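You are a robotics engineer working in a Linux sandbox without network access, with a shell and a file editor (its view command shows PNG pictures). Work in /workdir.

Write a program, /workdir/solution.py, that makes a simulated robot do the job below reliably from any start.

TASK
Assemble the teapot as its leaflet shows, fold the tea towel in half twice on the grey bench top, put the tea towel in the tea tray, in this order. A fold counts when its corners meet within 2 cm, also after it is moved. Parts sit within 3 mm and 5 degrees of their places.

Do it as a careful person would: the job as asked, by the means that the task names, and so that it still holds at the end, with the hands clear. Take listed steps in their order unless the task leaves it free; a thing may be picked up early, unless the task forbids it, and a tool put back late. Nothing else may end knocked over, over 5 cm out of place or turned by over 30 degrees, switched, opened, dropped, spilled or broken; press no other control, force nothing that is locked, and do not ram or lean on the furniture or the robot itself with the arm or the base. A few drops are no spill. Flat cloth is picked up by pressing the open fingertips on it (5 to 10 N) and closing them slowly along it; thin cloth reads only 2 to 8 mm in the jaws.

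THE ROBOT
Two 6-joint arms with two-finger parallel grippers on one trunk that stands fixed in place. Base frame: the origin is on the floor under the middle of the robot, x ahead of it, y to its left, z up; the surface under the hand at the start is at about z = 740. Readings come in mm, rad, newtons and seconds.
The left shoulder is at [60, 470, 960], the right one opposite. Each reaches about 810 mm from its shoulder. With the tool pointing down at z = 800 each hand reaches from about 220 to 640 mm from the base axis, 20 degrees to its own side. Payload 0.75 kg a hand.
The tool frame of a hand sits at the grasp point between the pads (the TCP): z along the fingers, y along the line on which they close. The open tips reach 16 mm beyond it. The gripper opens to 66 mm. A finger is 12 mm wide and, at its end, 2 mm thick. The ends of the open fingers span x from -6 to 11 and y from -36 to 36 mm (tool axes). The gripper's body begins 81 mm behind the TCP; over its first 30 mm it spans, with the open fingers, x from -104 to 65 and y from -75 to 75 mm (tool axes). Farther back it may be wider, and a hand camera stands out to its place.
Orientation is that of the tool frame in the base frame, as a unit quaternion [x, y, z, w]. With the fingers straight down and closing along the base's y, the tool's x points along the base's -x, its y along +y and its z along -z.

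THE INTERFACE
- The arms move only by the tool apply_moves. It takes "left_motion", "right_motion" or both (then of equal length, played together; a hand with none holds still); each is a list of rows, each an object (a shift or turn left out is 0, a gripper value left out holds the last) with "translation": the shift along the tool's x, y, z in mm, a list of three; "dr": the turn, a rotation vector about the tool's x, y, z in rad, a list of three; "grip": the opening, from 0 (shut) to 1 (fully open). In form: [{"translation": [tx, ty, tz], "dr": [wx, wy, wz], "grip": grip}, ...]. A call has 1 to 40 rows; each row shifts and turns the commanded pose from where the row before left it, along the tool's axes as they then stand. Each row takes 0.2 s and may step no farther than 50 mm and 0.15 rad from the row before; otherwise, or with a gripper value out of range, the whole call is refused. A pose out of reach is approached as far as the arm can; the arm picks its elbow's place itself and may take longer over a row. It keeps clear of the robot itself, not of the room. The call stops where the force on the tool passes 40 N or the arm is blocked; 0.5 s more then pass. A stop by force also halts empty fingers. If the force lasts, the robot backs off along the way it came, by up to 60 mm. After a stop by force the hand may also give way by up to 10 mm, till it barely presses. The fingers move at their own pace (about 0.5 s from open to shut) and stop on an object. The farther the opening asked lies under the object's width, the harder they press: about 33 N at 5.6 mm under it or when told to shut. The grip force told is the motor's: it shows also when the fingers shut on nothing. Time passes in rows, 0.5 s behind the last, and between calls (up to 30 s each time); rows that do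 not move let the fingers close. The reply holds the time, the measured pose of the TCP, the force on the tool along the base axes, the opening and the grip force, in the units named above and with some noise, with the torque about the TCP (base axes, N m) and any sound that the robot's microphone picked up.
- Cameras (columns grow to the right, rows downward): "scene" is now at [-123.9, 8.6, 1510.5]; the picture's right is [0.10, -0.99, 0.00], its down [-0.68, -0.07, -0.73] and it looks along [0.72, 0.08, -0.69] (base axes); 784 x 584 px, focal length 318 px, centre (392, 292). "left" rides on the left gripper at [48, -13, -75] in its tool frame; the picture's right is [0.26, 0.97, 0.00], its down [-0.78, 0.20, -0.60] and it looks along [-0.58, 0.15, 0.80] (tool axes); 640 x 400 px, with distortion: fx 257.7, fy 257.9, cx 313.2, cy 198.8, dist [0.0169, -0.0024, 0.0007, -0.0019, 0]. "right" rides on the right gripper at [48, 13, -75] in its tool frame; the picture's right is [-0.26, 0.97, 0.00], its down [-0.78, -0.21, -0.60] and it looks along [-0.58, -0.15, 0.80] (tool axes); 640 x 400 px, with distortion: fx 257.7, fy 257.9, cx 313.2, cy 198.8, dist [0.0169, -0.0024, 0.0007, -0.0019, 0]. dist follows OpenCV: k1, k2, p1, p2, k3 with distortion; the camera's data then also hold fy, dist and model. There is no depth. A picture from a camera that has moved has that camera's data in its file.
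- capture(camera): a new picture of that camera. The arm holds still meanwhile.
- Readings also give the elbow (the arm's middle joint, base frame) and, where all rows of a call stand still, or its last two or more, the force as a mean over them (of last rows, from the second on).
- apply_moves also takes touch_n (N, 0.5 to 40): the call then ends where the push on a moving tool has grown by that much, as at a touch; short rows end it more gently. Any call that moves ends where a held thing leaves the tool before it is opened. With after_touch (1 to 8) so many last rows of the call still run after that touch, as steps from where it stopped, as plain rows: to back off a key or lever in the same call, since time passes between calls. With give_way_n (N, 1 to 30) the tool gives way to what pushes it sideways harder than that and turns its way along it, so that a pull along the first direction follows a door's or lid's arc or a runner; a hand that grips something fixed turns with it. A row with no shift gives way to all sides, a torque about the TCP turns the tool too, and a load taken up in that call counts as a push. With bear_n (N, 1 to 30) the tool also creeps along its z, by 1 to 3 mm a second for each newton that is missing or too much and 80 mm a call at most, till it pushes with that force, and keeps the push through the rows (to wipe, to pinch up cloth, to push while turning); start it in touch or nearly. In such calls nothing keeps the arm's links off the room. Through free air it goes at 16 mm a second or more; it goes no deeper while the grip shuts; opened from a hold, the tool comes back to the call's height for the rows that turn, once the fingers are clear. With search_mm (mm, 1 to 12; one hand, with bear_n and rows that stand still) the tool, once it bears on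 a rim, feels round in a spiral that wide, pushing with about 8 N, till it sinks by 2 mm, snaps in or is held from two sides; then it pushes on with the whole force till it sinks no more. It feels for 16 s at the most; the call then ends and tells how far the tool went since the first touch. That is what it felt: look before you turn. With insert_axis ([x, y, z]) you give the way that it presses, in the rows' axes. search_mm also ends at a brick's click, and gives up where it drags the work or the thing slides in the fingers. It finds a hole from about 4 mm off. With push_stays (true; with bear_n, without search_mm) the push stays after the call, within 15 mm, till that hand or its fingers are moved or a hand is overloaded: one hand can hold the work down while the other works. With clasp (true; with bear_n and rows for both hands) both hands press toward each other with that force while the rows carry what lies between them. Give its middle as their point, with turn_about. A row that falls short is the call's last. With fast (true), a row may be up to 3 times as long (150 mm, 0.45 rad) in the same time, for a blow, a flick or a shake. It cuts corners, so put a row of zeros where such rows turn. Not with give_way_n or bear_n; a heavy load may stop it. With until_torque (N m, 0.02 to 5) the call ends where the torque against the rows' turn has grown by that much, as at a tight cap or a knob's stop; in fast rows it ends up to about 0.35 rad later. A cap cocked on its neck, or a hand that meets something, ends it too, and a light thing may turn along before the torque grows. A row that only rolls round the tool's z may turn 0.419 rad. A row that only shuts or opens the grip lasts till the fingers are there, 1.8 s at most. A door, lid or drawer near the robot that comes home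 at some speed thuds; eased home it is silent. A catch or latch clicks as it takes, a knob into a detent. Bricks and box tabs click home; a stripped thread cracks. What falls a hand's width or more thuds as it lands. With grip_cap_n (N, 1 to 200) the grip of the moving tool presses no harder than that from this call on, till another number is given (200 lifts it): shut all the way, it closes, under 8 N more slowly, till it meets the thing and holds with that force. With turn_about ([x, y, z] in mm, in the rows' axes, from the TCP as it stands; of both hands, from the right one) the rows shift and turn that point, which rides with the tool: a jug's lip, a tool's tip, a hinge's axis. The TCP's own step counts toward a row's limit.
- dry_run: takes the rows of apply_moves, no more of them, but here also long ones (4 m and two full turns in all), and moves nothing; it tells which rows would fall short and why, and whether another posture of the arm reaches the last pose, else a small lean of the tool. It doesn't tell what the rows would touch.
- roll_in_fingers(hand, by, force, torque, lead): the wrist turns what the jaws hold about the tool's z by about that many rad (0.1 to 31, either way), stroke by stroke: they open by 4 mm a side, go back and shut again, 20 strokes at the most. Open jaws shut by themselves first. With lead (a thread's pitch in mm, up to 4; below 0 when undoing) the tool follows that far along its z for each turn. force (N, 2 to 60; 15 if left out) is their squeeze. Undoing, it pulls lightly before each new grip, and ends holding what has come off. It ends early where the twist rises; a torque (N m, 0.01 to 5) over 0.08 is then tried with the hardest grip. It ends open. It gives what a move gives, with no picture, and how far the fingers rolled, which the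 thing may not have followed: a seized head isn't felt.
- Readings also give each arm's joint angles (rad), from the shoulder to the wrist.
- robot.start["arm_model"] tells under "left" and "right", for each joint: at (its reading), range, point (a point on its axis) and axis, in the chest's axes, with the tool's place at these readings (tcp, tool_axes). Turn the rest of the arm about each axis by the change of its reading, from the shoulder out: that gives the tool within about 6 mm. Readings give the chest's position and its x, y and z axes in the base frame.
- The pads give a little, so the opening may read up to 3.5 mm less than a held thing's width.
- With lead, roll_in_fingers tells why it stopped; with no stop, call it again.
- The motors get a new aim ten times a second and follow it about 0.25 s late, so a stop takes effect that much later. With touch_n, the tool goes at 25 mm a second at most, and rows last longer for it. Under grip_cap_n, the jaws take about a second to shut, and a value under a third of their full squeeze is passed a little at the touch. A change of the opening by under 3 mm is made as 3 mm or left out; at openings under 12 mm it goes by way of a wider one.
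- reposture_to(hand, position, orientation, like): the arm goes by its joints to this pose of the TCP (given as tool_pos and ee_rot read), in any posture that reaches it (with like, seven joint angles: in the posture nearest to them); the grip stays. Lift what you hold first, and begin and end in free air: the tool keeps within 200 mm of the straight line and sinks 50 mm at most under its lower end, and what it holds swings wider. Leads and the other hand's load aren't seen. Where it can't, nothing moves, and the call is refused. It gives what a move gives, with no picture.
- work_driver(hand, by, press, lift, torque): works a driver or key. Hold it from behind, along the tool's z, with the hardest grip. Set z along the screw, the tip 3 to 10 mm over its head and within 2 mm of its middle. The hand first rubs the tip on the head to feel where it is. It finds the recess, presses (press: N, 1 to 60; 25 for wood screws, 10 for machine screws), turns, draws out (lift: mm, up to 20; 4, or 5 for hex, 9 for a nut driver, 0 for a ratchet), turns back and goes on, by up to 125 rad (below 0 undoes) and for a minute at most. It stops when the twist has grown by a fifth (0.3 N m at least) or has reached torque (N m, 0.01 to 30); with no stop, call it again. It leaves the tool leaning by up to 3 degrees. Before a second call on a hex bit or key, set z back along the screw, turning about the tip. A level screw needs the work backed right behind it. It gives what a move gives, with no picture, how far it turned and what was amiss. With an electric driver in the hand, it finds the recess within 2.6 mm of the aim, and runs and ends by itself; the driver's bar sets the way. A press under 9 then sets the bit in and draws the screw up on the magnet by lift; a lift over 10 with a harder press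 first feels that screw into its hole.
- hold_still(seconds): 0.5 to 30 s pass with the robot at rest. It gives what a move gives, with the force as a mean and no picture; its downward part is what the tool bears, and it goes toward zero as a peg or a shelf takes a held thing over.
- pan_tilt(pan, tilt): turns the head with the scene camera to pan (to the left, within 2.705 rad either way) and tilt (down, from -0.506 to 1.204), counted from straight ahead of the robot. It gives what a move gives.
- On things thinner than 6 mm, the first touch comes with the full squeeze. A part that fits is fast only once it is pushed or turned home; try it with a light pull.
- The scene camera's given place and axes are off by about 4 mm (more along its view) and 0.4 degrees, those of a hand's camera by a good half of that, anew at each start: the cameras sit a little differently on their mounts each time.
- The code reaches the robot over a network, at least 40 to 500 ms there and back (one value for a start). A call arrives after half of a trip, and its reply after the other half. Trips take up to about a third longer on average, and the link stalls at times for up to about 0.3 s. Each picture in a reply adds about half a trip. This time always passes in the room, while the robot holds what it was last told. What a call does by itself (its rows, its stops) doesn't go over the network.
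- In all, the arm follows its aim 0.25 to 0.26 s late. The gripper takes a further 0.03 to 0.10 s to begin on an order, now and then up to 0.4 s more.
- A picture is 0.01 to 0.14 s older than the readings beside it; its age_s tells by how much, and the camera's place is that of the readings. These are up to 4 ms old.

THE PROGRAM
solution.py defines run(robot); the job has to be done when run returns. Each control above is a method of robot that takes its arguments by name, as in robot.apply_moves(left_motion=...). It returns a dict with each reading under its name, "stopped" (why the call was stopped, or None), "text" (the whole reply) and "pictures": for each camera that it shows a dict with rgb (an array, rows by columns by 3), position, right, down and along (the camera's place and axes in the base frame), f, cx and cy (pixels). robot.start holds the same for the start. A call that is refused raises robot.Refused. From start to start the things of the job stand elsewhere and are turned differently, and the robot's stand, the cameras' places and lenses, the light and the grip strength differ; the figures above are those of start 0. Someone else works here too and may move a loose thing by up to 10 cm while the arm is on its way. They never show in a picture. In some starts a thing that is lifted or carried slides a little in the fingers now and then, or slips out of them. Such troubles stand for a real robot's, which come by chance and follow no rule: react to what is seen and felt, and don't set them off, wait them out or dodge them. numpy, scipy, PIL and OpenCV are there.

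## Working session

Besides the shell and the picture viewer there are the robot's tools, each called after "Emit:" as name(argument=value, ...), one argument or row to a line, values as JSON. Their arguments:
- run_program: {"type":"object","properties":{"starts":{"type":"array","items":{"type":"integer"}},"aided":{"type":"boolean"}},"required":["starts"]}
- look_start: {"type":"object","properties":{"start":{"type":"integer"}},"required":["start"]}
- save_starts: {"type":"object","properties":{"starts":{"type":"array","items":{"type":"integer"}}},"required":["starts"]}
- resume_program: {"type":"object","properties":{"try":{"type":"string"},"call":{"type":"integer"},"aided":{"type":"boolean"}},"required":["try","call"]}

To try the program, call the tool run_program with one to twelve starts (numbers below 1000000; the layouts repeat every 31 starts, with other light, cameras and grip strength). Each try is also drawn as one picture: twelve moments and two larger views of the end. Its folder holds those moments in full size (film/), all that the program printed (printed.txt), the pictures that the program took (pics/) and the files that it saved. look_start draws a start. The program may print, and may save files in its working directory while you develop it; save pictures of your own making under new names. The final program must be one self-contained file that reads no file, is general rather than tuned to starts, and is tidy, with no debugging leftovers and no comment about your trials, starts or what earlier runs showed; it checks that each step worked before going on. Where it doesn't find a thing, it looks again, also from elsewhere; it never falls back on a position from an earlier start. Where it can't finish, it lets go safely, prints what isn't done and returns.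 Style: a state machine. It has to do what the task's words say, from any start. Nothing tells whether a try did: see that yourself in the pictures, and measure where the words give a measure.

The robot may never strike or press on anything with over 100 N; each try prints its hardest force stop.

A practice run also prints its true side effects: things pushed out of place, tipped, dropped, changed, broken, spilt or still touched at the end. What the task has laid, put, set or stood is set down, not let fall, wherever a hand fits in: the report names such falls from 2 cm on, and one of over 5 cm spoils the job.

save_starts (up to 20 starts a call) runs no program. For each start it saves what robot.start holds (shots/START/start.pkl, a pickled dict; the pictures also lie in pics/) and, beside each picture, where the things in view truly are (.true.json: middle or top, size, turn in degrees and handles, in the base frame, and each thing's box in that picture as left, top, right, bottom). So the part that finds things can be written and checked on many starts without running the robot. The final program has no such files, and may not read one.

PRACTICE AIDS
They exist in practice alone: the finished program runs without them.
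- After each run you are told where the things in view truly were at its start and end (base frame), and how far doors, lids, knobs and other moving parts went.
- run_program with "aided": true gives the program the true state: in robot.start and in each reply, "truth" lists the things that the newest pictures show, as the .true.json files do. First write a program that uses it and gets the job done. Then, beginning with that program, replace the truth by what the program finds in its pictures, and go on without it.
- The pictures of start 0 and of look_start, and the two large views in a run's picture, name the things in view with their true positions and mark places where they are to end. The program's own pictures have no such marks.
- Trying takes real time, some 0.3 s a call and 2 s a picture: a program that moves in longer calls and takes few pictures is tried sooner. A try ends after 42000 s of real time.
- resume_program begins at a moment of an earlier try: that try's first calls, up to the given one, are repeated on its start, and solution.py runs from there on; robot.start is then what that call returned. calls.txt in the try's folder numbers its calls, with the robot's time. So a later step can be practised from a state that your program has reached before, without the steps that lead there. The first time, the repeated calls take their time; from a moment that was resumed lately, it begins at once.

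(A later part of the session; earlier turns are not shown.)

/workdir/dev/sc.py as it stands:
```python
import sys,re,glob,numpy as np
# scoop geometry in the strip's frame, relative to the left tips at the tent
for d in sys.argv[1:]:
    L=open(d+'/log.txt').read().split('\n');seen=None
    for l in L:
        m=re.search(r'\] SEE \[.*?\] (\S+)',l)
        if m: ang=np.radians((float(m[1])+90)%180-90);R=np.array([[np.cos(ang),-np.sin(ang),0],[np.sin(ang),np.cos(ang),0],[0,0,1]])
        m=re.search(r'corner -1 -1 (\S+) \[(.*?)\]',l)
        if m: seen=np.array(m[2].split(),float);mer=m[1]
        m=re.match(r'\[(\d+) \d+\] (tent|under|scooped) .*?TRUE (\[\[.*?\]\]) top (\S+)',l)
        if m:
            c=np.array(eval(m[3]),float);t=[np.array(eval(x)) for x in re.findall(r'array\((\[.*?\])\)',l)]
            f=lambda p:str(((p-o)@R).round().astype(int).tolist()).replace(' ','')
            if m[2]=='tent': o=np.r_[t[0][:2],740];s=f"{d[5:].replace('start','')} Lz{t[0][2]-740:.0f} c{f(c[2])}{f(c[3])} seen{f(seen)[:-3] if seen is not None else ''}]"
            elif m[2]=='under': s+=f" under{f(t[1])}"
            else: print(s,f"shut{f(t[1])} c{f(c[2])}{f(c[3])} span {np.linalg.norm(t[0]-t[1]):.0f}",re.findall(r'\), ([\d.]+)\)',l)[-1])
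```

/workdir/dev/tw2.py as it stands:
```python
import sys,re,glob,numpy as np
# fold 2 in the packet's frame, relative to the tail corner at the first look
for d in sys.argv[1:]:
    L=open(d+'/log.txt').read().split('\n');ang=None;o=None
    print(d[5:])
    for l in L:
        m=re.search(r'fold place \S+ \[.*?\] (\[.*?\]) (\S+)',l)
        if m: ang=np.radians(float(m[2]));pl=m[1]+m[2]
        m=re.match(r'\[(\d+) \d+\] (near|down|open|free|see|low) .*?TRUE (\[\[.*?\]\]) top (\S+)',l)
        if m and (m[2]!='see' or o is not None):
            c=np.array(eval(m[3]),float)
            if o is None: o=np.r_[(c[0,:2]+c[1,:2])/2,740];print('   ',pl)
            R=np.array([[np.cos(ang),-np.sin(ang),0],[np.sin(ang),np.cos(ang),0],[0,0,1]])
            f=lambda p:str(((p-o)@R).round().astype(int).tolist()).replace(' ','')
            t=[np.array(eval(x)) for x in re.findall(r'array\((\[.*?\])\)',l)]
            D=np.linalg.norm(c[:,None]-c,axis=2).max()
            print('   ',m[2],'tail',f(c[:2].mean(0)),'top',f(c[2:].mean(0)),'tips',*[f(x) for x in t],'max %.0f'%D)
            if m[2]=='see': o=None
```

```bash
cd /workdir && python dev/tw2.py runs/058_start* | grep -v "^    \[" | cut -c1-120; python dev/sc.py runs/058* | cut -c1-200
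```

```text
058_start62
    near tail [0,0,2] top [-125,-9,148] tips [-129,106,144] [-131,25,133] max 199
    down tail [-6,-2,2] top [-8,1,31] tips [-34,112,40] [-27,32,30] max 36
    low tail [-6,-2,2] top [-8,1,31] tips [-32,149,65] [-28,32,30] max 36
    open tail [-4,-1,2] top [5,1,23] tips [-32,149,65] [-16,36,24] max 29
    free tail [-4,-1,2] top [7,-6,4] tips [-32,149,65] [6,35,24] max 15
    see tail [-4,-1,2] top [7,-6,4] tips max 15
058_start66
    near tail [0,0,2] top [-120,11,148] tips [-121,125,145] [-122,43,136] max 195
    down tail [0,0,2] top [-13,10,43] tips [-25,120,39] [-24,40,32] max 47
    low tail [0,0,2] top [-13,10,43] tips [-28,152,68] [-24,40,32] max 47
    open tail [0,0,2] top [12,9,22] tips [-28,152,68] [-8,42,24] max 28
    free tail [0,0,2] top [13,2,2] tips [-28,152,68] [18,39,24] max 19
    see tail [0,0,2] top [13,2,2] tips max 19
058_start67
    near tail [0,0,2] top [-121,-8,152] tips [-123,104,144] [-124,24,138] max 198
    down tail [0,0,2] top [-15,1,41] tips [-35,113,40] [-29,31,29] max 47
    low tail [0,0,2] top [-15,1,41] tips [-42,148,63] [-29,31,29] max 47
    open tail [0,0,2] top [11,7,30] tips [-42,148,63] [-16,33,24] max 32
    free tail [0,0,2] top [15,-3,2] tips [-42,148,63] [13,35,23] max 18
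    see tail [0,0,2] top [15,-3,2] tips max 18
058_start68
    near tail [0,0,2] top [-127,-11,154] tips [-126,95,144] [-130,16,136] max 203
    down tail [0,0,2] top [-12,7,44] tips [-37,111,42] [-29,31,30] max 46
    low tail [0,0,2] top [-12,7,44] tips [-44,147,65] [-29,31,30] max 46
    open tail [0,0,2] top [11,10,26] tips [-44,147,65] [-19,35,24] max 35
    free tail [0,0,2] top [16,0,2] tips [-44,147,65] [9,36,23] max 20
    see tail [0,0,2] top [16,0,2] tips max 20
058_start69
    near tail [0,0,2] top [-129,-8,154] tips [-127,102,145] [-132,24,137] max 204
    down tail [0,0,2] top [-13,3,43] tips [-37,114,40] [-30,32,30] max 49
    low tail [0,0,2] top [-13,3,43] tips [-44,148,63] [-30,32,30] max 49
    open tail [-1,-1,2] top [9,1,26] tips [-44,148,63] [-16,34,24] max 28
    free tail [-1,-1,2] top [13,-5,2] tips [-44,148,63] [9,37,26] max 18
    see tail [-1,-1,2] top [13,-5,2] tips max 18
058_start73
    near tail [0,0,2] top [-122,-17,150] tips [-126,97,144] [-127,16,133] max 197
    down tail [0,0,2] top [-16,-1,36] tips [-36,110,41] [-34,32,32] max 42
    low tail [0,0,2] top [-16,-1,36] tips [-33,148,64] [-34,32,32] max 42
    open tail [0,0,2] top [10,5,19] tips [-33,148,64] [-20,32,24] max 26
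    free tail [0,0,2] top [10,2,22] tips [-33,148,64] [-9,32,24] max 26
    see tail [0,0,2] top [9,-7,4] tips max 17
058_start74
    near tail [0,0,2] top [-121,-10,154] tips [-125,105,145] [-127,25,137] max 200
    down tail [0,0,2] top [-13,2,43] tips [-37,115,39] [-32,32,29] max 50
    low tail [0,0,2] top [-13,2,43] tips [-44,151,62] [-32,32,29] max 50
    open tail [0,0,2] top [9,-2,30] tips [-44,151,62] [-15,36,24] max 33
    free tail [0,0,2] top [12,-8,2] tips [-44,151,62] [11,37,21] max 18
    see tail [0,0,2] top [12,-8,2] tips max 18
058_start76
    near tail [0,0,2] top [-124,-34,136] tips [-132,85,145] [-133,5,137] max 190
    down tail [0,0,2] top [-23,-6,28] tips [-41,111,39] [-33,31,28] max 37
    low tail [0,0,2] top [-22,-5,26] tips [-48,146,62] [-33,31,28] max 36
    open tail [0,0,2] top [-1,-4,20] tips [-48,146,62] [-19,33,25] max 24
    free tail [0,0,2] top [1,-8,6] tips [-48,146,62] [9,37,22] max 15
    see tail [0,0,2] top [1,-8,6] tips max 15
058_start77
    near tail [0,0,2] top [-126,10,144] tips [-124,116,145] [-127,36,136] max 199
    down tail [0,0,2] top [-18,10,36] tips [-30,116,40] [-27,35,30] max 46
    low tail [0,0,2] top [-18,10,36] tips [-38,152,60] [-27,35,30] max 46
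    open tail [0,0,2] top [1,12,39] tips [-38,152,60] [-13,37,25] max 45
    free tail [0,0,2] top [17,3,10] tips [-38,152,60] [14,37,24] max 27
    see tail [0,0,2] top [17,3,10] tips max 27
058_start78
    near tail [0,0,2] top [-127,-14,152] tips [-129,95,144] [-130,15,138] max 202
    down tail [0,0,2] top [-15,4,40] tips [-38,112,39] [-31,30,29] max 46
    low tail [0,0,2] top [-15,4,40] tips [-43,148,64] [-31,30,29] max 46
    open tail [0,0,2] top [9,8,32] tips [-43,148,64] [-19,34,25] max 35
    free tail [0,0,2] top [13,0,2] tips [-43,148,64] [10,36,24] max 20
    see tail [0,0,2] top [13,0,2] tips max 20
058_start82
    near tail [0,0,2] top [-128,-9,150] tips [-133,98,145] [-132,19,137] max 202
    down tail [0,0,2] top [-17,6,41] tips [-38,111,37] [-33,32,30] max 47
    low tail [0,0,2] top [-17,6,41] tips [-44,148,60] [-33,32,30] max 47
    open tail [0,0,2] top [2,16,32] tips [-44,148,60] [-21,34,23] max 45
    free tail [0,0,2] top [15,-1,2] tips [-44,148,60] [9,36,24] max 20
    see tail [0,0,2] top [15,-1,2] tips max 20
058_start90
    near tail [0,0,2] top [-121,-17,152] tips [-125,95,144] [-125,16,136] max 197
    down tail [0,0,2] top [-12,1,36] tips [-36,111,40] [-31,31,32] max 42
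    low tail [0,0,2] top [-12,1,36] tips [-40,147,65] [-31,31,32] max 42
    open tail [0,0,2] top [10,2,20] tips [-40,147,65] [-15,32,23] max 28
    free tail [0,0,2] top [12,-5,2] tips [-40,147,65] [12,35,23] max 19
    see tail [0,0,2] top [12,-5,2] tips max 19
058_62 Lz77 c[-28,-91,2][-21,-96,5] seen[-207,175] under[10,-61,16] shut[-2,-54,20] c[-24,-84,27][-16,-89,30] span 82 2.5
058_66 Lz68 c[-25,-95,1][-19,-99,3] seen[-225,42] under[12,-68,17] shut[-2,-61,15] c[-22,-89,22][-16,-92,23] span 87 2.6
058_67 Lz67 c[-23,-94,1][-17,-99,4] seen[-235,58] under[12,-63,17] shut[1,-58,14] c[-20,-86,22][-15,-90,23] span 86 2.7
058_68 Lz64 c[-23,-94,1][-18,-99,5] seen[-264,72] under[13,-70,17] shut[0,-61,18] c[-23,-87,1][-12,-89,28] span 84 1.4
058_68 Lz76 c[-27,-87,1][-22,-93,3] seen[-266,79] under[17,-63,18] shut[3,-55,17] c[-17,-78,29][-11,-81,33] span 83 3.0
058_69 Lz67 c[-25,-91,1][-21,-94,4] seen[-202,53] under[10,-64,16] shut[-1,-55,16] c[-22,-82,26][-16,-86,29] span 82 2.7
058_73 Lz66 c[-28,-96,1][-22,-100,3] seen[-266,196] under[13,-65,17] shut[-2,-56,19] c[-23,-85,28][-17,-89,30] span 82 2.5
058_74 Lz73 c[-30,-97,1][-24,-97,3] seen[-209,87] under[13,-66,18] shut[-1,-57,20] c[-21,-89,32][-14,-91,33] span 84 2.6
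058_76 Lz66 c[-22,-96,1][-16,-100,5] seen[-161,32] under[9,-62,18] shut[-4,-53,18] c[-19,-88,18][-12,-94,19] span 79 2.5
058_77 Lz64 c[-19,-94,1][-14,-96,5] seen[-262,67] under[17,-62,21] shut[3,-55,20] c[-20,-86,1][-14,-89,4] span 84 0.0
058_77 Lz77 c[-26,-85,1][-20,-88,2] seen[-265,71] under[15,-61,20] shut[3,-52,20] c[-2,-77,10][-15,-78,36] span 83 3.0
058_78 Lz78 c[-28,-88,1][-22,-90,3] seen[-220,34] under[7,-62,17] shut[-4,-54,14] c[-21,-81,22][-17,-85,23] span 85 2.5
058_82 Lz65 c[-22,-94,1][-16,-99,5] seen[-234,24] under[14,-67,18] shut[1,-60,16] c[-15,-85,24][-10,-90,26] span 84 2.5
058_90 Lz77 c[-31,-89,2][-25,-92,3] seen[-266,97] under[11,-60,19] shut[-4,-51,21] c[-25,-80,29][-18,-84,32] span 79 2.6
```

```bash
cd /workdir && wc -l src/*.py && cat src/85_folding.py
```

```text
   63 src/00_head.py
  234 src/10_arm.py
  130 src/20_view.py
  203 src/30_parts.py
   65 src/40_calib.py
  167 src/50_bench.py
   39 src/60_grasp.py
  110 src/70_worker.py
  270 src/75_assembly.py
   91 src/80_cloth.py
  167 src/82_handwork.py
  256 src/85_folding.py
  145 src/90_job.py
 1940 total
# ---------------------------------------------------------------- folding the towel

class FirstFold(Handwork):
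    """Both hands pinch the middles of the short edges, lift the towel so that it hangs doubled, and lay it down."""

    LIFT = 168

    def free_place(self, cloth):
        """Where the open towel should lie: where it is, unless it touches the tray or the teapot."""
        footprints = self.bench.footprints()[len(SIGHT_LINE):]
        if cloth.clearance(footprints) > 3:
            return cloth
        return max((cloth.shifted(by) for by in product(range(-20, 41, 10), range(-50, 51, 5))),
                   key=lambda place: min(place.clearance(footprints), 22) - length(place.middle - cloth.middle) / 10)

    def grasp(self, arm, cloth):
        """The hand's pose at its end of the towel, leaning or farther in where things stand close."""
        obstacles = self.bench.obstacles()
        poses = (pressing(cloth.point(-arm.sign * (FLAT[0] / 2 - inside), 0),
                          tool_axes(cloth.angle + np.pi * (arm.sign < 0), lean * DEG))
                 for inside in (15, 22, 30) for lean in ((-15, -25, -5, 5, 15) if arm.sign > 0 else (0, -10, 10, -20, 20)))
        gap, pose = first_ample(poses, lambda pose: leeway(arm, [pose, raised(pose, 70), raised(pose, self.LIFT)],
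                                                           self.GAP, obstacles), 14)
        if gap < 4:
            raise StepFailed(f"the {arm.side} hand has no room at the tea towel's edge")
        return pose

    def laying(self, cloth, grasps, strip):
        """Each hand's poses for laying down the strip: in the air, trailing its edges, at the crease and beyond it."""
        turn, back = rot_z(strip.angle - cloth.angle), np.clip(strip.middle[0] - 250, 100, 130)
        way = (-back, self.LIFT), (-back, 138), (-35, 110), (54, 8), (108, 6)
        return {arm: [(strip.point(0, ahead, height) + turn @ (point - cloth.middle), turn @ axes) for ahead, height in way]
                for arm, (point, axes) in grasps.items()}

    def place(self, cloth, grasps):
        obstacles, footprints = self.bench.obstacles(), self.bench.footprints()
        strips = [Cloth(at_height((x, cloth.middle[1] + y), BENCH + CLOTH), angle * DEG, STRIP)
                  for x in range(330, 431, 20) for y in range(-120, 121, 10) for angle in range(-90, -54, 7)]
        strips.sort(key=lambda strip: abs(strip.middle[1]) / 50 + abs(strip.middle[0] - 390) / 20 - strip.angle * 20
                    - min(strip.clearance(footprints), 35))
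        gap, strip = first_ample(strips[:200], lambda strip: min(
            leeway(arm, poses, 26, obstacles) for arm, poses in self.laying(cloth, grasps, strip).items()), 16)
        dbg("strip place", gap, strip.middle, strip.angle / DEG, strip.clearance(footprints))  #DBG
        if gap < 4:
            raise StepFailed("there is no room to lay down the tea towel")
        return strip

    def run(self, cloth):
        worker, arms = self.worker, self.worker.arms
        worker.grip(arms, self.GAP, grip_cap_n=200)
        middles = []
        for arm in arms:
            view = self.look_at(arm, raised(self.grasp(arm, cloth), 120), [cloth.corner(-arm.sign, side) for side in (1, -1)])
            middles.append(np.mean([find_corner(view, cloth, -arm.sign, side).corner(-arm.sign, side)
                                    for side in (1, -1)], axis=0))
        cloth = Cloth(np.mean(middles, axis=0), bearing(middles[1] - middles[0]), FLAT)
        grasps = {arm: self.grasp(arm, cloth) for arm in arms}
        strip = self.place(cloth, grasps)
        above, *landing, beyond = in_step(self.laying(cloth, grasps, strip))
        worker.together({arm: raised(grasps[arm], 60) for arm in arms}, step=20)
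        self.pinch(grasps)
        dbg_snap(worker, "left right", "pinched")  #DBG
        worker.together({arm: raised(grasps[arm], self.LIFT) for arm in arms}, step=12)
        dbg_snap(worker, "left right", "hanging")  #DBG
        self.check_hold(arms)
        worker.together(above, step=15)
        worker.together(*landing, step=12)
        dbg_snap(worker, "left right", "laid")  #DBG
        worker.stroke({arm: 10 * strip.across for arm in arms}, [10, 18, 26])
        worker.together(beyond, {arm: raised(beyond[arm], 50) for arm in arms}, step=8)
        return strip


class SecondFold(Handwork):
    """The left hand lifts the near end of the crease, the right one takes both layers under it by their faces,
    and together they draw the strip closer and lay this end on the far one."""

    GAP, BITE, OVERHANG, SPAN = 44, 25, 37, 80

    def lifting(self, strip):
        """The left hand's poses: across the crease, with the end lifted like a tent, and let down again."""
        spot = strip.corner(-1, 1) + 17 * strip.along - 4 * strip.across + UP
        choices = ([pressing(spot, tool_axes(strip.angle, max(lean + 15, 10) * DEG)),
                    tips_at(spot - 38 * strip.across + 70 * UP, tool_axes(strip.angle, lean * DEG, slant * DEG)),
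                    tips_at(spot - 10 * strip.across + 33 * UP, tool_axes(strip.angle, lean * DEG, (slant - 10) * DEG))]
                   for lean, slant in ((-15, 30), (-10, 31), (-5, 33), (0, 36), (5, 40)))
        return self.easiest(self.worker.left, choices)

    def scooping(self, strip):
        """The right hand's poses as its lower finger comes up to the lifted end and slides under it."""
        def poses(lean):
            axes = tool_axes(strip.angle + np.pi / 2, lean * DEG, 40 * DEG)
            spot = strip.corner(-1, -1) - self.GAP / 2 * axes[:, 1]
            return [tips_at(spot + rot_z(strip.angle) @ point, axes)
                    for point in ((-36, 36, 45), (-33, 36, 13), (-27, 36, 3.5), (13, 34, 3))]

        return self.easiest(self.worker.right, map(poses, (20, 25, 30)))

    def holding(self, packet, behind, height, slant):
        """Both hands' poses with the held corners so far behind and above those that they are to meet."""
        left, right = self.worker.arms
        spot = packet.corner(1, -1) - (self.BITE + behind) * packet.along + self.OVERHANG * packet.across + height * UP
        lefts = ([tips_at(spot + self.SPAN * packet.across + 8 * UP, tool_axes(packet.angle, lean * DEG, tilt * DEG))]
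                 for tilt in (48, 41) for lean in range(-5, 31, 5))
        rights = ([tips_at(spot, tool_axes(packet.angle + np.pi / 2, lean * DEG, slant * DEG))] for lean in (20, 25, 30, 35))
        return {left: self.easiest(left, lefts)[0], right: self.easiest(right, rights)[0]}

    def places(self):
        """Where the strip should lie to be taken, and where the folded packet will lie."""
        left, right = self.worker.arms
        obstacles, footprints = self.bench.obstacles(), self.bench.footprints()
        pairs = []
        for angle, x, y, near in product(range(-55, 11, 5), (370, 390, 410), range(-100, 121, 10), (350, 330)):
            packet = Cloth(at_height((x, y), BENCH + CLOTH), angle * DEG, PACKET)
            strip = packet._replace(size=STRIP)
            strip = strip.shifted(strip.along * (near - strip.corner(-1, -1)[0]) / strip.along[0])
            free = min(strip.clearance(footprints), packet.clearance(footprints), 30)
            if free > 5:
                pairs.append((abs(angle + 33) / 5 + abs(y) / 20 + abs(x - 400) / 20 - near / 5 - free, strip, packet))
        pairs.sort(key=lambda pair: pair[0])

        def measure(pair):
            _, strip, packet = pair
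            ends = [self.holding(packet, 220, 210, -15), self.holding(packet, -35, 30, -35)]
            lefts = self.lifting(strip.shifted((0, -12))) + [end[left] for end in ends]
            rights = self.scooping(strip.shifted((0, 15))) + [end[right] for end in ends]
            return min(leeway(left, lefts, self.GAP, obstacles), leeway(right, rights, self.GAP, obstacles))

        gap, (_, strip, packet) = first_ample(pairs[:1500], measure, 15)
        dbg("fold place", gap, strip.middle, packet.middle, strip.angle / DEG, (strip.middle - packet.middle) @ strip.across, strip.clearance(footprints), packet.clearance(footprints))  #DBG
        if gap < 4:
            raise StepFailed("there is no room for the second fold")
        return strip, packet

    def take(self, strip):
        worker, (left, right) = self.worker, self.worker.arms
        if min(arm.inverse(pose)[2] for arm, poses in ((left, self.lifting(strip)), (right, self.scooping(strip)))
               for pose in poses) < 20 * DEG:
            raise StepFailed("the end of the tea towel is out of reach")
        worker.grip(worker.arms, self.GAP, grip_cap_n=200)
        view = self.look_at(left, raised(self.lifting(strip)[0], 70), [strip.corner(-1, 1)])
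        strip = find_corner(view, strip, -1, 1, height=7)
        grasp, tent, lowered = self.lifting(strip)
        worker.move(left, raised(grasp, 35), step=15)
        self.pinch({left: grasp})
        worker.move(left, raised(grasp, 8), tent, step=8)
        for more in (0, 4, 8):
            self.check_hold([left])
            way = self.scooping(strip.shifted(more * strip.along))
            worker.travel(right, way[0])
            dbg_snap(worker, "right", "tent")  #DBG
            worker.move(right, *way[1:], step=5)
            dbg_snap(worker, "right", "under")  #DBG
            worker.move(left, lowered, step=8)
            self.shut([right], 8, drift=0.5)
            dbg_snap(worker, "left right", "scooped")  #DBG
            if right.opening > TWO_LAYERS:
                return
            worker.stroke({right: -self.GAP / 2 * right.pose[1][:, 1]}, [15, 30, self.GAP])
            worker.move(right, way[1], way[0], step=8)
            worker.move(left, raised(tent, 6 + more), step=8)
        raise StepFailed("the right hand does not get both layers")

    def find_far_end(self, packet):
        """The packet in line with the far corner, as the right hand's camera shows it from halfway over."""
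        origin = packet.corner(1, -1) - 245 * packet.along
        for aside in (0, 20, 40):
            guess = packet.shifted(-aside * packet.across)
            self.worker.together(self.holding(guess, 95, 135, -5), step=10)
            dbg_snap(self.worker, "right", "near")  #DBG
            with suppress(StepFailed):
                corner = find_corner(self.worker.hand_view(self.worker.right), guess, 1, -1, 45, least=0.7).corner(1, -1)
                packet = packet._replace(angle=bearing(corner - origin))
                return packet.shifted(corner - packet.corner(1, -1))
        return packet

    def lay(self, packet):
        worker, (left, right) = self.worker, self.worker.arms
        worker.together({arm: raised(arm.pose, 25) for arm in worker.arms}, self.holding(packet, 220, 210, -15), step=13)
        dbg_snap(worker, "scene left right", "top")  #DBG
        self.check_hold(worker.arms)
        worker.together(self.holding(packet, 160, 180, -15), step=10)
        packet = self.find_far_end(packet)
        worker.together(*(self.holding(packet, *point) for point in ((50, 100, -10), (20, 60, -22), (7, 30, -35))), step=9)
        dbg_snap(worker, "left right", "down")  #DBG
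        worker.stroke({left: 10 * left.pose[1][:, 1] + 6 * UP}, [7, 13, 19, 25])
        worker.shift(left, -40 * left.pose[1][:, 2], step=6)
        dbg_snap(worker, "left right", "low")  #DBG
        worker.grip([right], 8)
        worker.move(right, self.holding(packet, -8, 23, -35)[right], step=4, opening=25)
        dbg_snap(worker, "right", "open")  #DBG
        worker.move(right, self.holding(packet, -35, 23, -33)[right], step=6)
        dbg_snap(worker, "right", "free")  #DBG
        worker.together({arm: (arm.pose[0] + [-25, 45 * arm.sign, 40], arm.pose[1]) for arm in worker.arms})
        return packet


class Tow(Handwork):
    """The right hand pinches the packet's closed corner, where all its layers join, and draws it over the tray's rim."""

    INSIDE, DRIFT, SLANT = 19, 0.5, -5
    INSIDE, DRIFT, SLANT = ((19, 0.5, -5), (34, 0, 0), (34, 0.5, 0))[dbg_variant(3)]  #DBG
    DIAGONAL = np.arctan2(PACKET[1], -PACKET[0])

    @property
    def berth(self):
        """The packet as it lies in the tray, with the closed corner at the far right."""
        tray = self.bench.tray
        return Cloth(at_height(tray.mean(0), TRAY_FLOOR + CLOTH), bearing(tray[0] - tray[1]), PACKET)

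    def is_home(self, packet):
        dbg("home", [inset(self.bench.tray, packet.corner(*corner)) for corner in SQUARE[:, :2]])  #DBG
        return min(inset(self.bench.tray, packet.corner(*corner)) for corner in SQUARE[:, :2]) > 10

    def holding(self, point, heading):
        """The hand's pose with its jaws at a point and closing along the heading."""
        arm, obstacles = self.worker.right, self.bench.obstacles()
        poses = (pressing(point, tool_axes(heading + np.pi / 2, lean * DEG, self.SLANT * DEG)) for lean in (0, 10, -10, 20, 30))
        return first_ample(poses, lambda pose: leeway(arm, [raised(pose, 45)], self.GAP, obstacles), 20)

    def place(self):
        """Where the packet should lie beside the tray, with the closed corner pointing at it."""
        berth, footprints = self.berth, self.bench.footprints()
        packet = Cloth(at_height(berth.middle, BENCH + CLOTH), berth.angle + 80 * DEG - self.DIAGONAL, PACKET)
        places = (packet.shifted(berth.point(along, -aside) - packet.corner(-1, 1))
                  for aside in (140, 160, 190) for along in range(50, -80, -10))
        return first_ample(places, lambda place: place.clearance(footprints), 15)[1]

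    def run(self, packet):
        worker, arm, berth = self.worker, self.worker.right, self.berth
        dbg("variant", self.INSIDE, self.DRIFT, self.SLANT)  #DBG
        heading = packet.angle + self.DIAGONAL
        worker.grip([arm], self.GAP, grip_cap_n=200)
        gap, above = self.holding(packet.corner(-1, 1) + 70 * UP, heading)
        if gap < 4:
            raise StepFailed("the right hand cannot take the folded tea towel")
        packet = find_corner(self.look_at(arm, above, [packet.corner(-1, 1)]), packet, -1, 1, height=8)
        spot = packet.corner(-1, 1) - self.INSIDE * direction(heading) + UP
        grasp = self.holding(spot, heading)[1]
        worker.move(arm, raised(grasp, 40), step=15)
        self.pinch({arm: grasp}, self.DRIFT)
        dbg_snap(worker, "right", "pinched")  #DBG
        worker.shift(arm, 34 * UP, step=10)
        dbg_snap(worker, "right", "lifted")  #DBG
        near = np.clip(berth.middle[0] - 320, 0, 80)
        way = [(near, -30, 30, 80), (near, 45, 30, 95), (near / 2 - 25, 78, 28, 125), (-50, 74, 22, 140), (-73, 64, 8, 150)]
        poses = [self.holding(berth.point(*point) - (self.INSIDE - 19) / 2 * direction(berth.angle + turn * DEG), berth.angle + turn * DEG)[1] for *point, turn in way]
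        worker.move(arm, *poses[:2], step=10)
        dbg_snap(worker, "scene right", "towing")  #DBG
        self.check_hold([arm])
        worker.move(arm, *poses[2:], step=10)
        dbg_snap(worker, "right", "towed")  #DBG
        worker.stroke({arm: -10 * arm.pose[1][:, 1]}, arm.opening + np.array([7, 14, 21]))
        worker.shift(arm, 60 * UP, step=8)
        dbg_snap(worker, "right", "loose")  #DBG
        return berth
```

```bash
cd /workdir && cat src/90_job.py && cat src/82_handwork.py
```

```text
# ---------------------------------------------------------------- the job

class Job:
    """The state machine. Each state does one step, checks it and returns the next state."""

    STEPS = "assemble the teapot", "fold the tea towel", "fold it again", "put it in the tea tray"
    TRIES = 6

    def __init__(self, robot):
        self.worker = worker = Worker(robot)
        self.assembly = Assembly(worker)
        self.first_fold, self.second_fold, self.tow = FirstFold(worker), SecondFold(worker), Tow(worker)
        self.towel = self.goal = None
        self.to_do = list(self.STEPS)
        self.failures = self.slides = 0
        self.on_failure = self.survey

    def run(self):
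        state = self.survey
        while state:
            dbg("STATE", state.__name__); dbg_job(self, state)  #DBG
            try:
                state = state()
            except (StepFailed, self.worker.robot.Refused) as failure:
                print(f"{state.__name__}: {failure}")
                dbg("FAILED", failure)  #DBG
                self.failures += 1
                state = None if state == self.give_up else self.on_failure if self.failures < self.TRIES else self.give_up
        print("Not done: " + "; ".join(self.to_do) if self.to_do else "All done.")

    def reached(self, steps_left):
        """Note that the job has got this far."""
        if steps_left < len(self.to_do):
            del self.to_do[:len(self.to_do) - steps_left]
            self.failures = self.slides = 0

    def overview(self):
        return self.worker.overview(max(self.failures - 1, 0))

    def survey(self):
        self.worker.survey(self.failures % 3)
        self.failures, self.on_failure = 0, self.look_for_parts
        return self.pick_part

    def look_for_parts(self):
        assembly = self.assembly
        if assembly.holding():
            assembly.put_back()
        elif assembly.over_seat():
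            assembly.release(assembly.seat)
            return self.check_part
        assembly.hold = None
        assembly.look_around(self.overview())
        return self.pick_part

    def pick_part(self):
        self.assembly.plan()
        self.assembly.pick()
        return self.seat_part if self.assembly.goal is None else self.hand_over

    def hand_over(self):
        self.assembly.set_down()
        return self.pick_part

    def seat_part(self):
        self.assembly.carry()
        self.assembly.insert()
        return self.check_part

    def check_part(self):
        if not self.assembly.check_seat():
            self.failures += 1
            return self.pick_part if self.failures < self.TRIES else self.give_up
        self.failures = 0
        if len(self.assembly.built) < len(PARTS):
            return self.pick_part
        self.reached(3)
        self.on_failure = self.let_go_of_towel
        return self.look_at_towel

    def look_at_towel(self):
        """See what shape the towel is in and where it lies, and choose the step that follows from that."""
        scene = self.overview()
        dbg_snap(self.worker, "scene", "see")  #DBG
        with suppress(StepFailed):
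            self.assembly.find_stack(scene)
        self.towel = towel = find_towel(scene, self.worker.bench, self.towel.angle if self.towel else -np.pi / 2)
        if towel.size == FLAT:
            self.goal, near, step = self.first_fold.free_place(towel), 8, self.fold_once
        elif towel.size == STRIP:
            self.reached(2)
            self.goal, near, step = self.second_fold.places()[0], 18, self.take_end
        elif towel.middle[2] < TRAY_FLOOR:
            self.reached(1)
            self.goal, near, step = self.tow.place(), 25, self.put_in_tray
        elif not self.tow.is_home(towel):
            self.goal, near, step = self.tow.berth, 0, self.give_up
        else:
            self.reached(0)
            return self.check_teapot
        return step if towel.is_near(self.goal, near, near / 2 * DEG) or self.slides >= 4 else self.slide_towel

    def slide_towel(self):
        self.slides += 1
        self.towel = self.tow.slide(self.towel, self.goal)
        return self.look_at_towel

    def fold_once(self):
        self.towel = self.first_fold.run(self.towel)
        return self.look_at_towel

    def take_end(self):
        self.second_fold.take(self.towel)
        return self.fold_again

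    def fold_again(self):
        self.towel = self.second_fold.lay(self.second_fold.places()[1])
        return self.look_at_towel

    def put_in_tray(self):
        self.towel = self.tow.run(self.towel)
        return self.look_at_towel

    def check_teapot(self):
        """See that the teapot still stands complete."""
        self.to_do, self.on_failure = [self.STEPS[0]], self.check_teapot
        self.assembly.check_complete(self.overview())
        self.reached(0)

    def let_go_of_towel(self):
        self.slides = 0
        self.tow.let_go()
        return self.look_at_towel

    def give_up(self):
        if self.assembly.holding():
            self.assembly.put_back()
        if self.towel:
            self.tow.let_go()
        self.worker.park(*self.worker.arms)


def run(robot):
    return dbg_run(robot)  #DBG
    Job(robot).run()
# ---------------------------------------------------------------- handling the towel

TWO_LAYERS = 2.0    # Jaws shut on two layers of the towel read more than this.


def holds_cloth(arm):
    return 0.8 < arm.opening < 16


def pressing(point, axes):
    """The pose with the fingertips' lower corners at a point."""
    return tips_at(point + 6 * abs(axes[2, 0]) * UP, axes)


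def leeway(arm, poses, opening, obstacles):
    """The least room round the hand in these poses; below zero if one is out of reach."""
    if not all(map(arm.reaches, poses)):
        return -100.0
    return min(room(arm, pose, opening, obstacles) for pose in poses)


def first_ample(options, measure, ample):
    """The first option that measures this much, or else the best of them."""
    best = -np.inf, None
    for option in options:
        value = measure(option)
        if value > best[0]:
            best = value, option
        if value >= ample:
            break
    return best


def glide(cloth, goal, footprints):
    """The places that the cloth passes on its way to the goal, bowed so as to keep clear of things."""
    shift, turn = goal.middle - cloth.middle, wrap(goal.angle - cloth.angle)
    shares = np.linspace(0, 1, int(max(length(shift) / 25, abs(turn) / 0.15)) + 2)

    def way(bow):
        return [Cloth(cloth.middle + shift * t + bow * 4 * t * (1 - t), cloth.angle + turn * t, cloth.size)
                for t in shares]

    return way(max(np.mgrid[-100:101:20, -100:101:20, 0:1].reshape(3, -1).T, key=lambda bow: sum(
        min(place.clearance(footprints), 20) for place in way(bow)) - length(bow) / 10))


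class Handwork:
    """Pressing, sliding and pinching cloth."""

    GAP, SPREAD = 48, 56    # the jaws' opening before a pinch, and while sliding

    def __init__(self, worker):
        self.worker, self.bench = worker, worker.bench

    def easiest(self, arm, choices):
        """The first of these sets of poses that leaves the elbow well bent and the hand free, or else the best."""
        obstacles = self.bench.obstacles()
        return first_ample(choices, lambda poses: min(
            min(arm.inverse(pose)[2] / DEG - 38, room(arm, pose, self.GAP, obstacles) - 16) for pose in poses), 0)[1]

    def look_at(self, arm, pose, points):
        """A picture from near this pose, taken where the fingers do not hide the points."""
        view, obstacles = self.worker.hand_view(arm), self.bench.obstacles()
        points = np.concatenate([point + SQUARE * [size, size, 0] for point in points for size in (10, 30)])
        ahead = unit(at_height(-pose[1][:, 0], 0))

        def shown(pose):
            share = view.shows(view.tool[0] + (points - pose[0]) @ pose[1] @ view.tool[1].T).mean()
            return share + min(leeway(arm, [pose], arm.opening, obstacles) / 15 - 1, 0)

        poses = ((pose[0] + far * ahead + high * UP, pose[1]) for high in (0, 40) for far in (0, 25, 50, 75, -25))
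        self.worker.travel(arm, first_ample(poses, shown, 1)[1])
        return self.worker.hand_view(arm)

    def press(self, poses):
        self.worker.together({arm: raised(pose, 15) for arm, pose in poses.items()}, step=12)
        self.worker.together({arm: raised(pose, 1.5) for arm, pose in poses.items()}, step=3)
        self.worker.press(list(poses), 7)
        dbg("pressed", [(a.pose[0] - p[0], a.force) for a, p in poses.items()])  #DBG

    def shut(self, arms, steps, drift=0.0):
        """Close the jaws slowly on the cloth. drift: how much of their travel the hand follows sideways."""
        gap = max(arm.opening for arm in arms)
        try:
            self.worker.stroke({arm: drift * gap * arm.pose[1][:, 1] for arm in arms}, np.linspace(gap, 0, steps + 1)[1:])
        except StepFailed:
            pass    # Cloth that buckles between the closing jaws stops the call as a lost thing would.
        self.worker.grip(arms, 0, grip_cap_n=200)
        dbg("shut", [a.opening for a in arms], dbg_true("towel"))  #DBG

    @staticmethod
    def check_hold(arms):
        if not all(map(holds_cloth, arms)):
            raise StepFailed("the tea towel is not in the fingers")

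    def pinch(self, poses, drift=0.0):
        self.press(poses)
        self.shut(list(poses), int(max(arm.opening for arm in poses) / 3.2), drift)
        self.check_hold(poses)

    def let_go(self):
        """Lower any cloth that the hands hold, open them and lift them clear."""
        worker = self.worker
        holders = list(filter(holds_cloth, worker.arms))
        if holders:
            worker.together({arm: raised(arm.pose, min(BENCH + 25 - tips_of(arm.pose)[2], 0)) for arm in holders}, step=12)
        worker.grip(worker.arms, 20, 32, 44)
        worker.together({arm: (arm.pose[0] + [0, 20 * arm.sign, 60], arm.pose[1]) for arm in worker.arms}, step=12)

    def strokes_of(self, arm, places, spots):
        """The ways in which a hand can press on a spot of the cloth and go along with it, longest first."""
        obstacles, halfway = self.bench.obstacles(), places[len(places) // 2]

        def poses(spot, turn):
            lean = 0
            for place in places:
                heading = bearing(halfway.point(*spot) - arm.shoulder) + turn * DEG + place.angle - halfway.angle
                for lean in range(lean, 46, 5):
                    pose = pressing(place.point(*spot), tool_axes(heading, lean * DEG))
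                    if arm.reaches(raised(pose, 50)) and leeway(arm, [pose], self.SPREAD, obstacles) > 15:
                        yield pose
                        break
                else:
                    return

        turns = sorted(range(-105, 106, 15), key=abs)
        return sorted((list(poses(spot, turn)) for spot in spots for turn in turns), key=len, reverse=True)

    def strokes(self, cloth, goal):
        """Each hand's poses for sliding the cloth. One hand pulls it; the strip takes both, which keep it taut."""
        left, right = self.worker.arms
        places = glide(cloth, goal, self.bench.footprints())

        def apart(pair):
            return room(left, pair[0], self.SPREAD, hand_points(pair[1], self.SPREAD)) > 15

        if cloth.size == STRIP:
            spreads = np.linspace(0, 3 + cloth.ridge / 2, len(places))
            near, far = ([place.shifted(sign * spread * place.along) for place, spread in zip(places, spreads)]
                         for sign in (-1, 1))
            pairs = product(self.strokes_of(left, near, [(-150, 0), (-120, 0)])[:20],
                            self.strokes_of(right, far, [(110, 0), (110, -32), (85, -32), (60, -32)])[:12])
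            both = first_ample((list(takewhile(apart, zip(*pair))) for pair in pairs), len, len(places))[1]
            strokes = dict(zip((left, right), zip(*both)))
        else:
            lead = np.sign((goal.middle - cloth.middle) @ cloth.along)
            spots = [(spot * lead, 0) for spot in ((130, 90, 50) if cloth.size == FLAT else (0, 30, -30))]
            options = [(arm, self.strokes_of(arm, places, spots)[0]) for arm in (right, left)]
            strokes = dict([max(options, key=lambda option: len(option[1]))])
        dbg("slide", [(a.side, len(p)) for a, p in strokes.items()], len(places), goal.middle, goal.angle / DEG, min([p.clearance(self.bench.footprints()) for p in places[1:]]))  #DBG
        if not strokes or min(map(len, strokes.values())) < 2:
            raise StepFailed("no hand can slide the tea towel")
        return strokes, places[min(map(len, strokes.values())) - 1]

    def slide(self, cloth, goal):
        """Push the cloth toward the goal under the fingertips, as far as one stroke goes; returns where that is."""
        worker = self.worker
        strokes, reached = self.strokes(cloth, goal)
        worker.grip(list(strokes), self.SPREAD)
        for arm, poses in strokes.items():
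            worker.travel(arm, raised(poses[0], 45))
        self.press({arm: poses[0] for arm, poses in strokes.items()})
        worker.together(*in_step({arm: [raised(pose, arm.pose[0][2] - poses[0][0][2] - 2) for pose in poses[1:]]
                                  for arm, poses in strokes.items()}), step=10)
        dbg("slid", [(a.force, a.pose[0] - p[-1][0]) for a, p in strokes.items()])  #DBG
        worker.together({arm: raised(arm.pose, 50) for arm in strokes}, step=12)
        return reached
```

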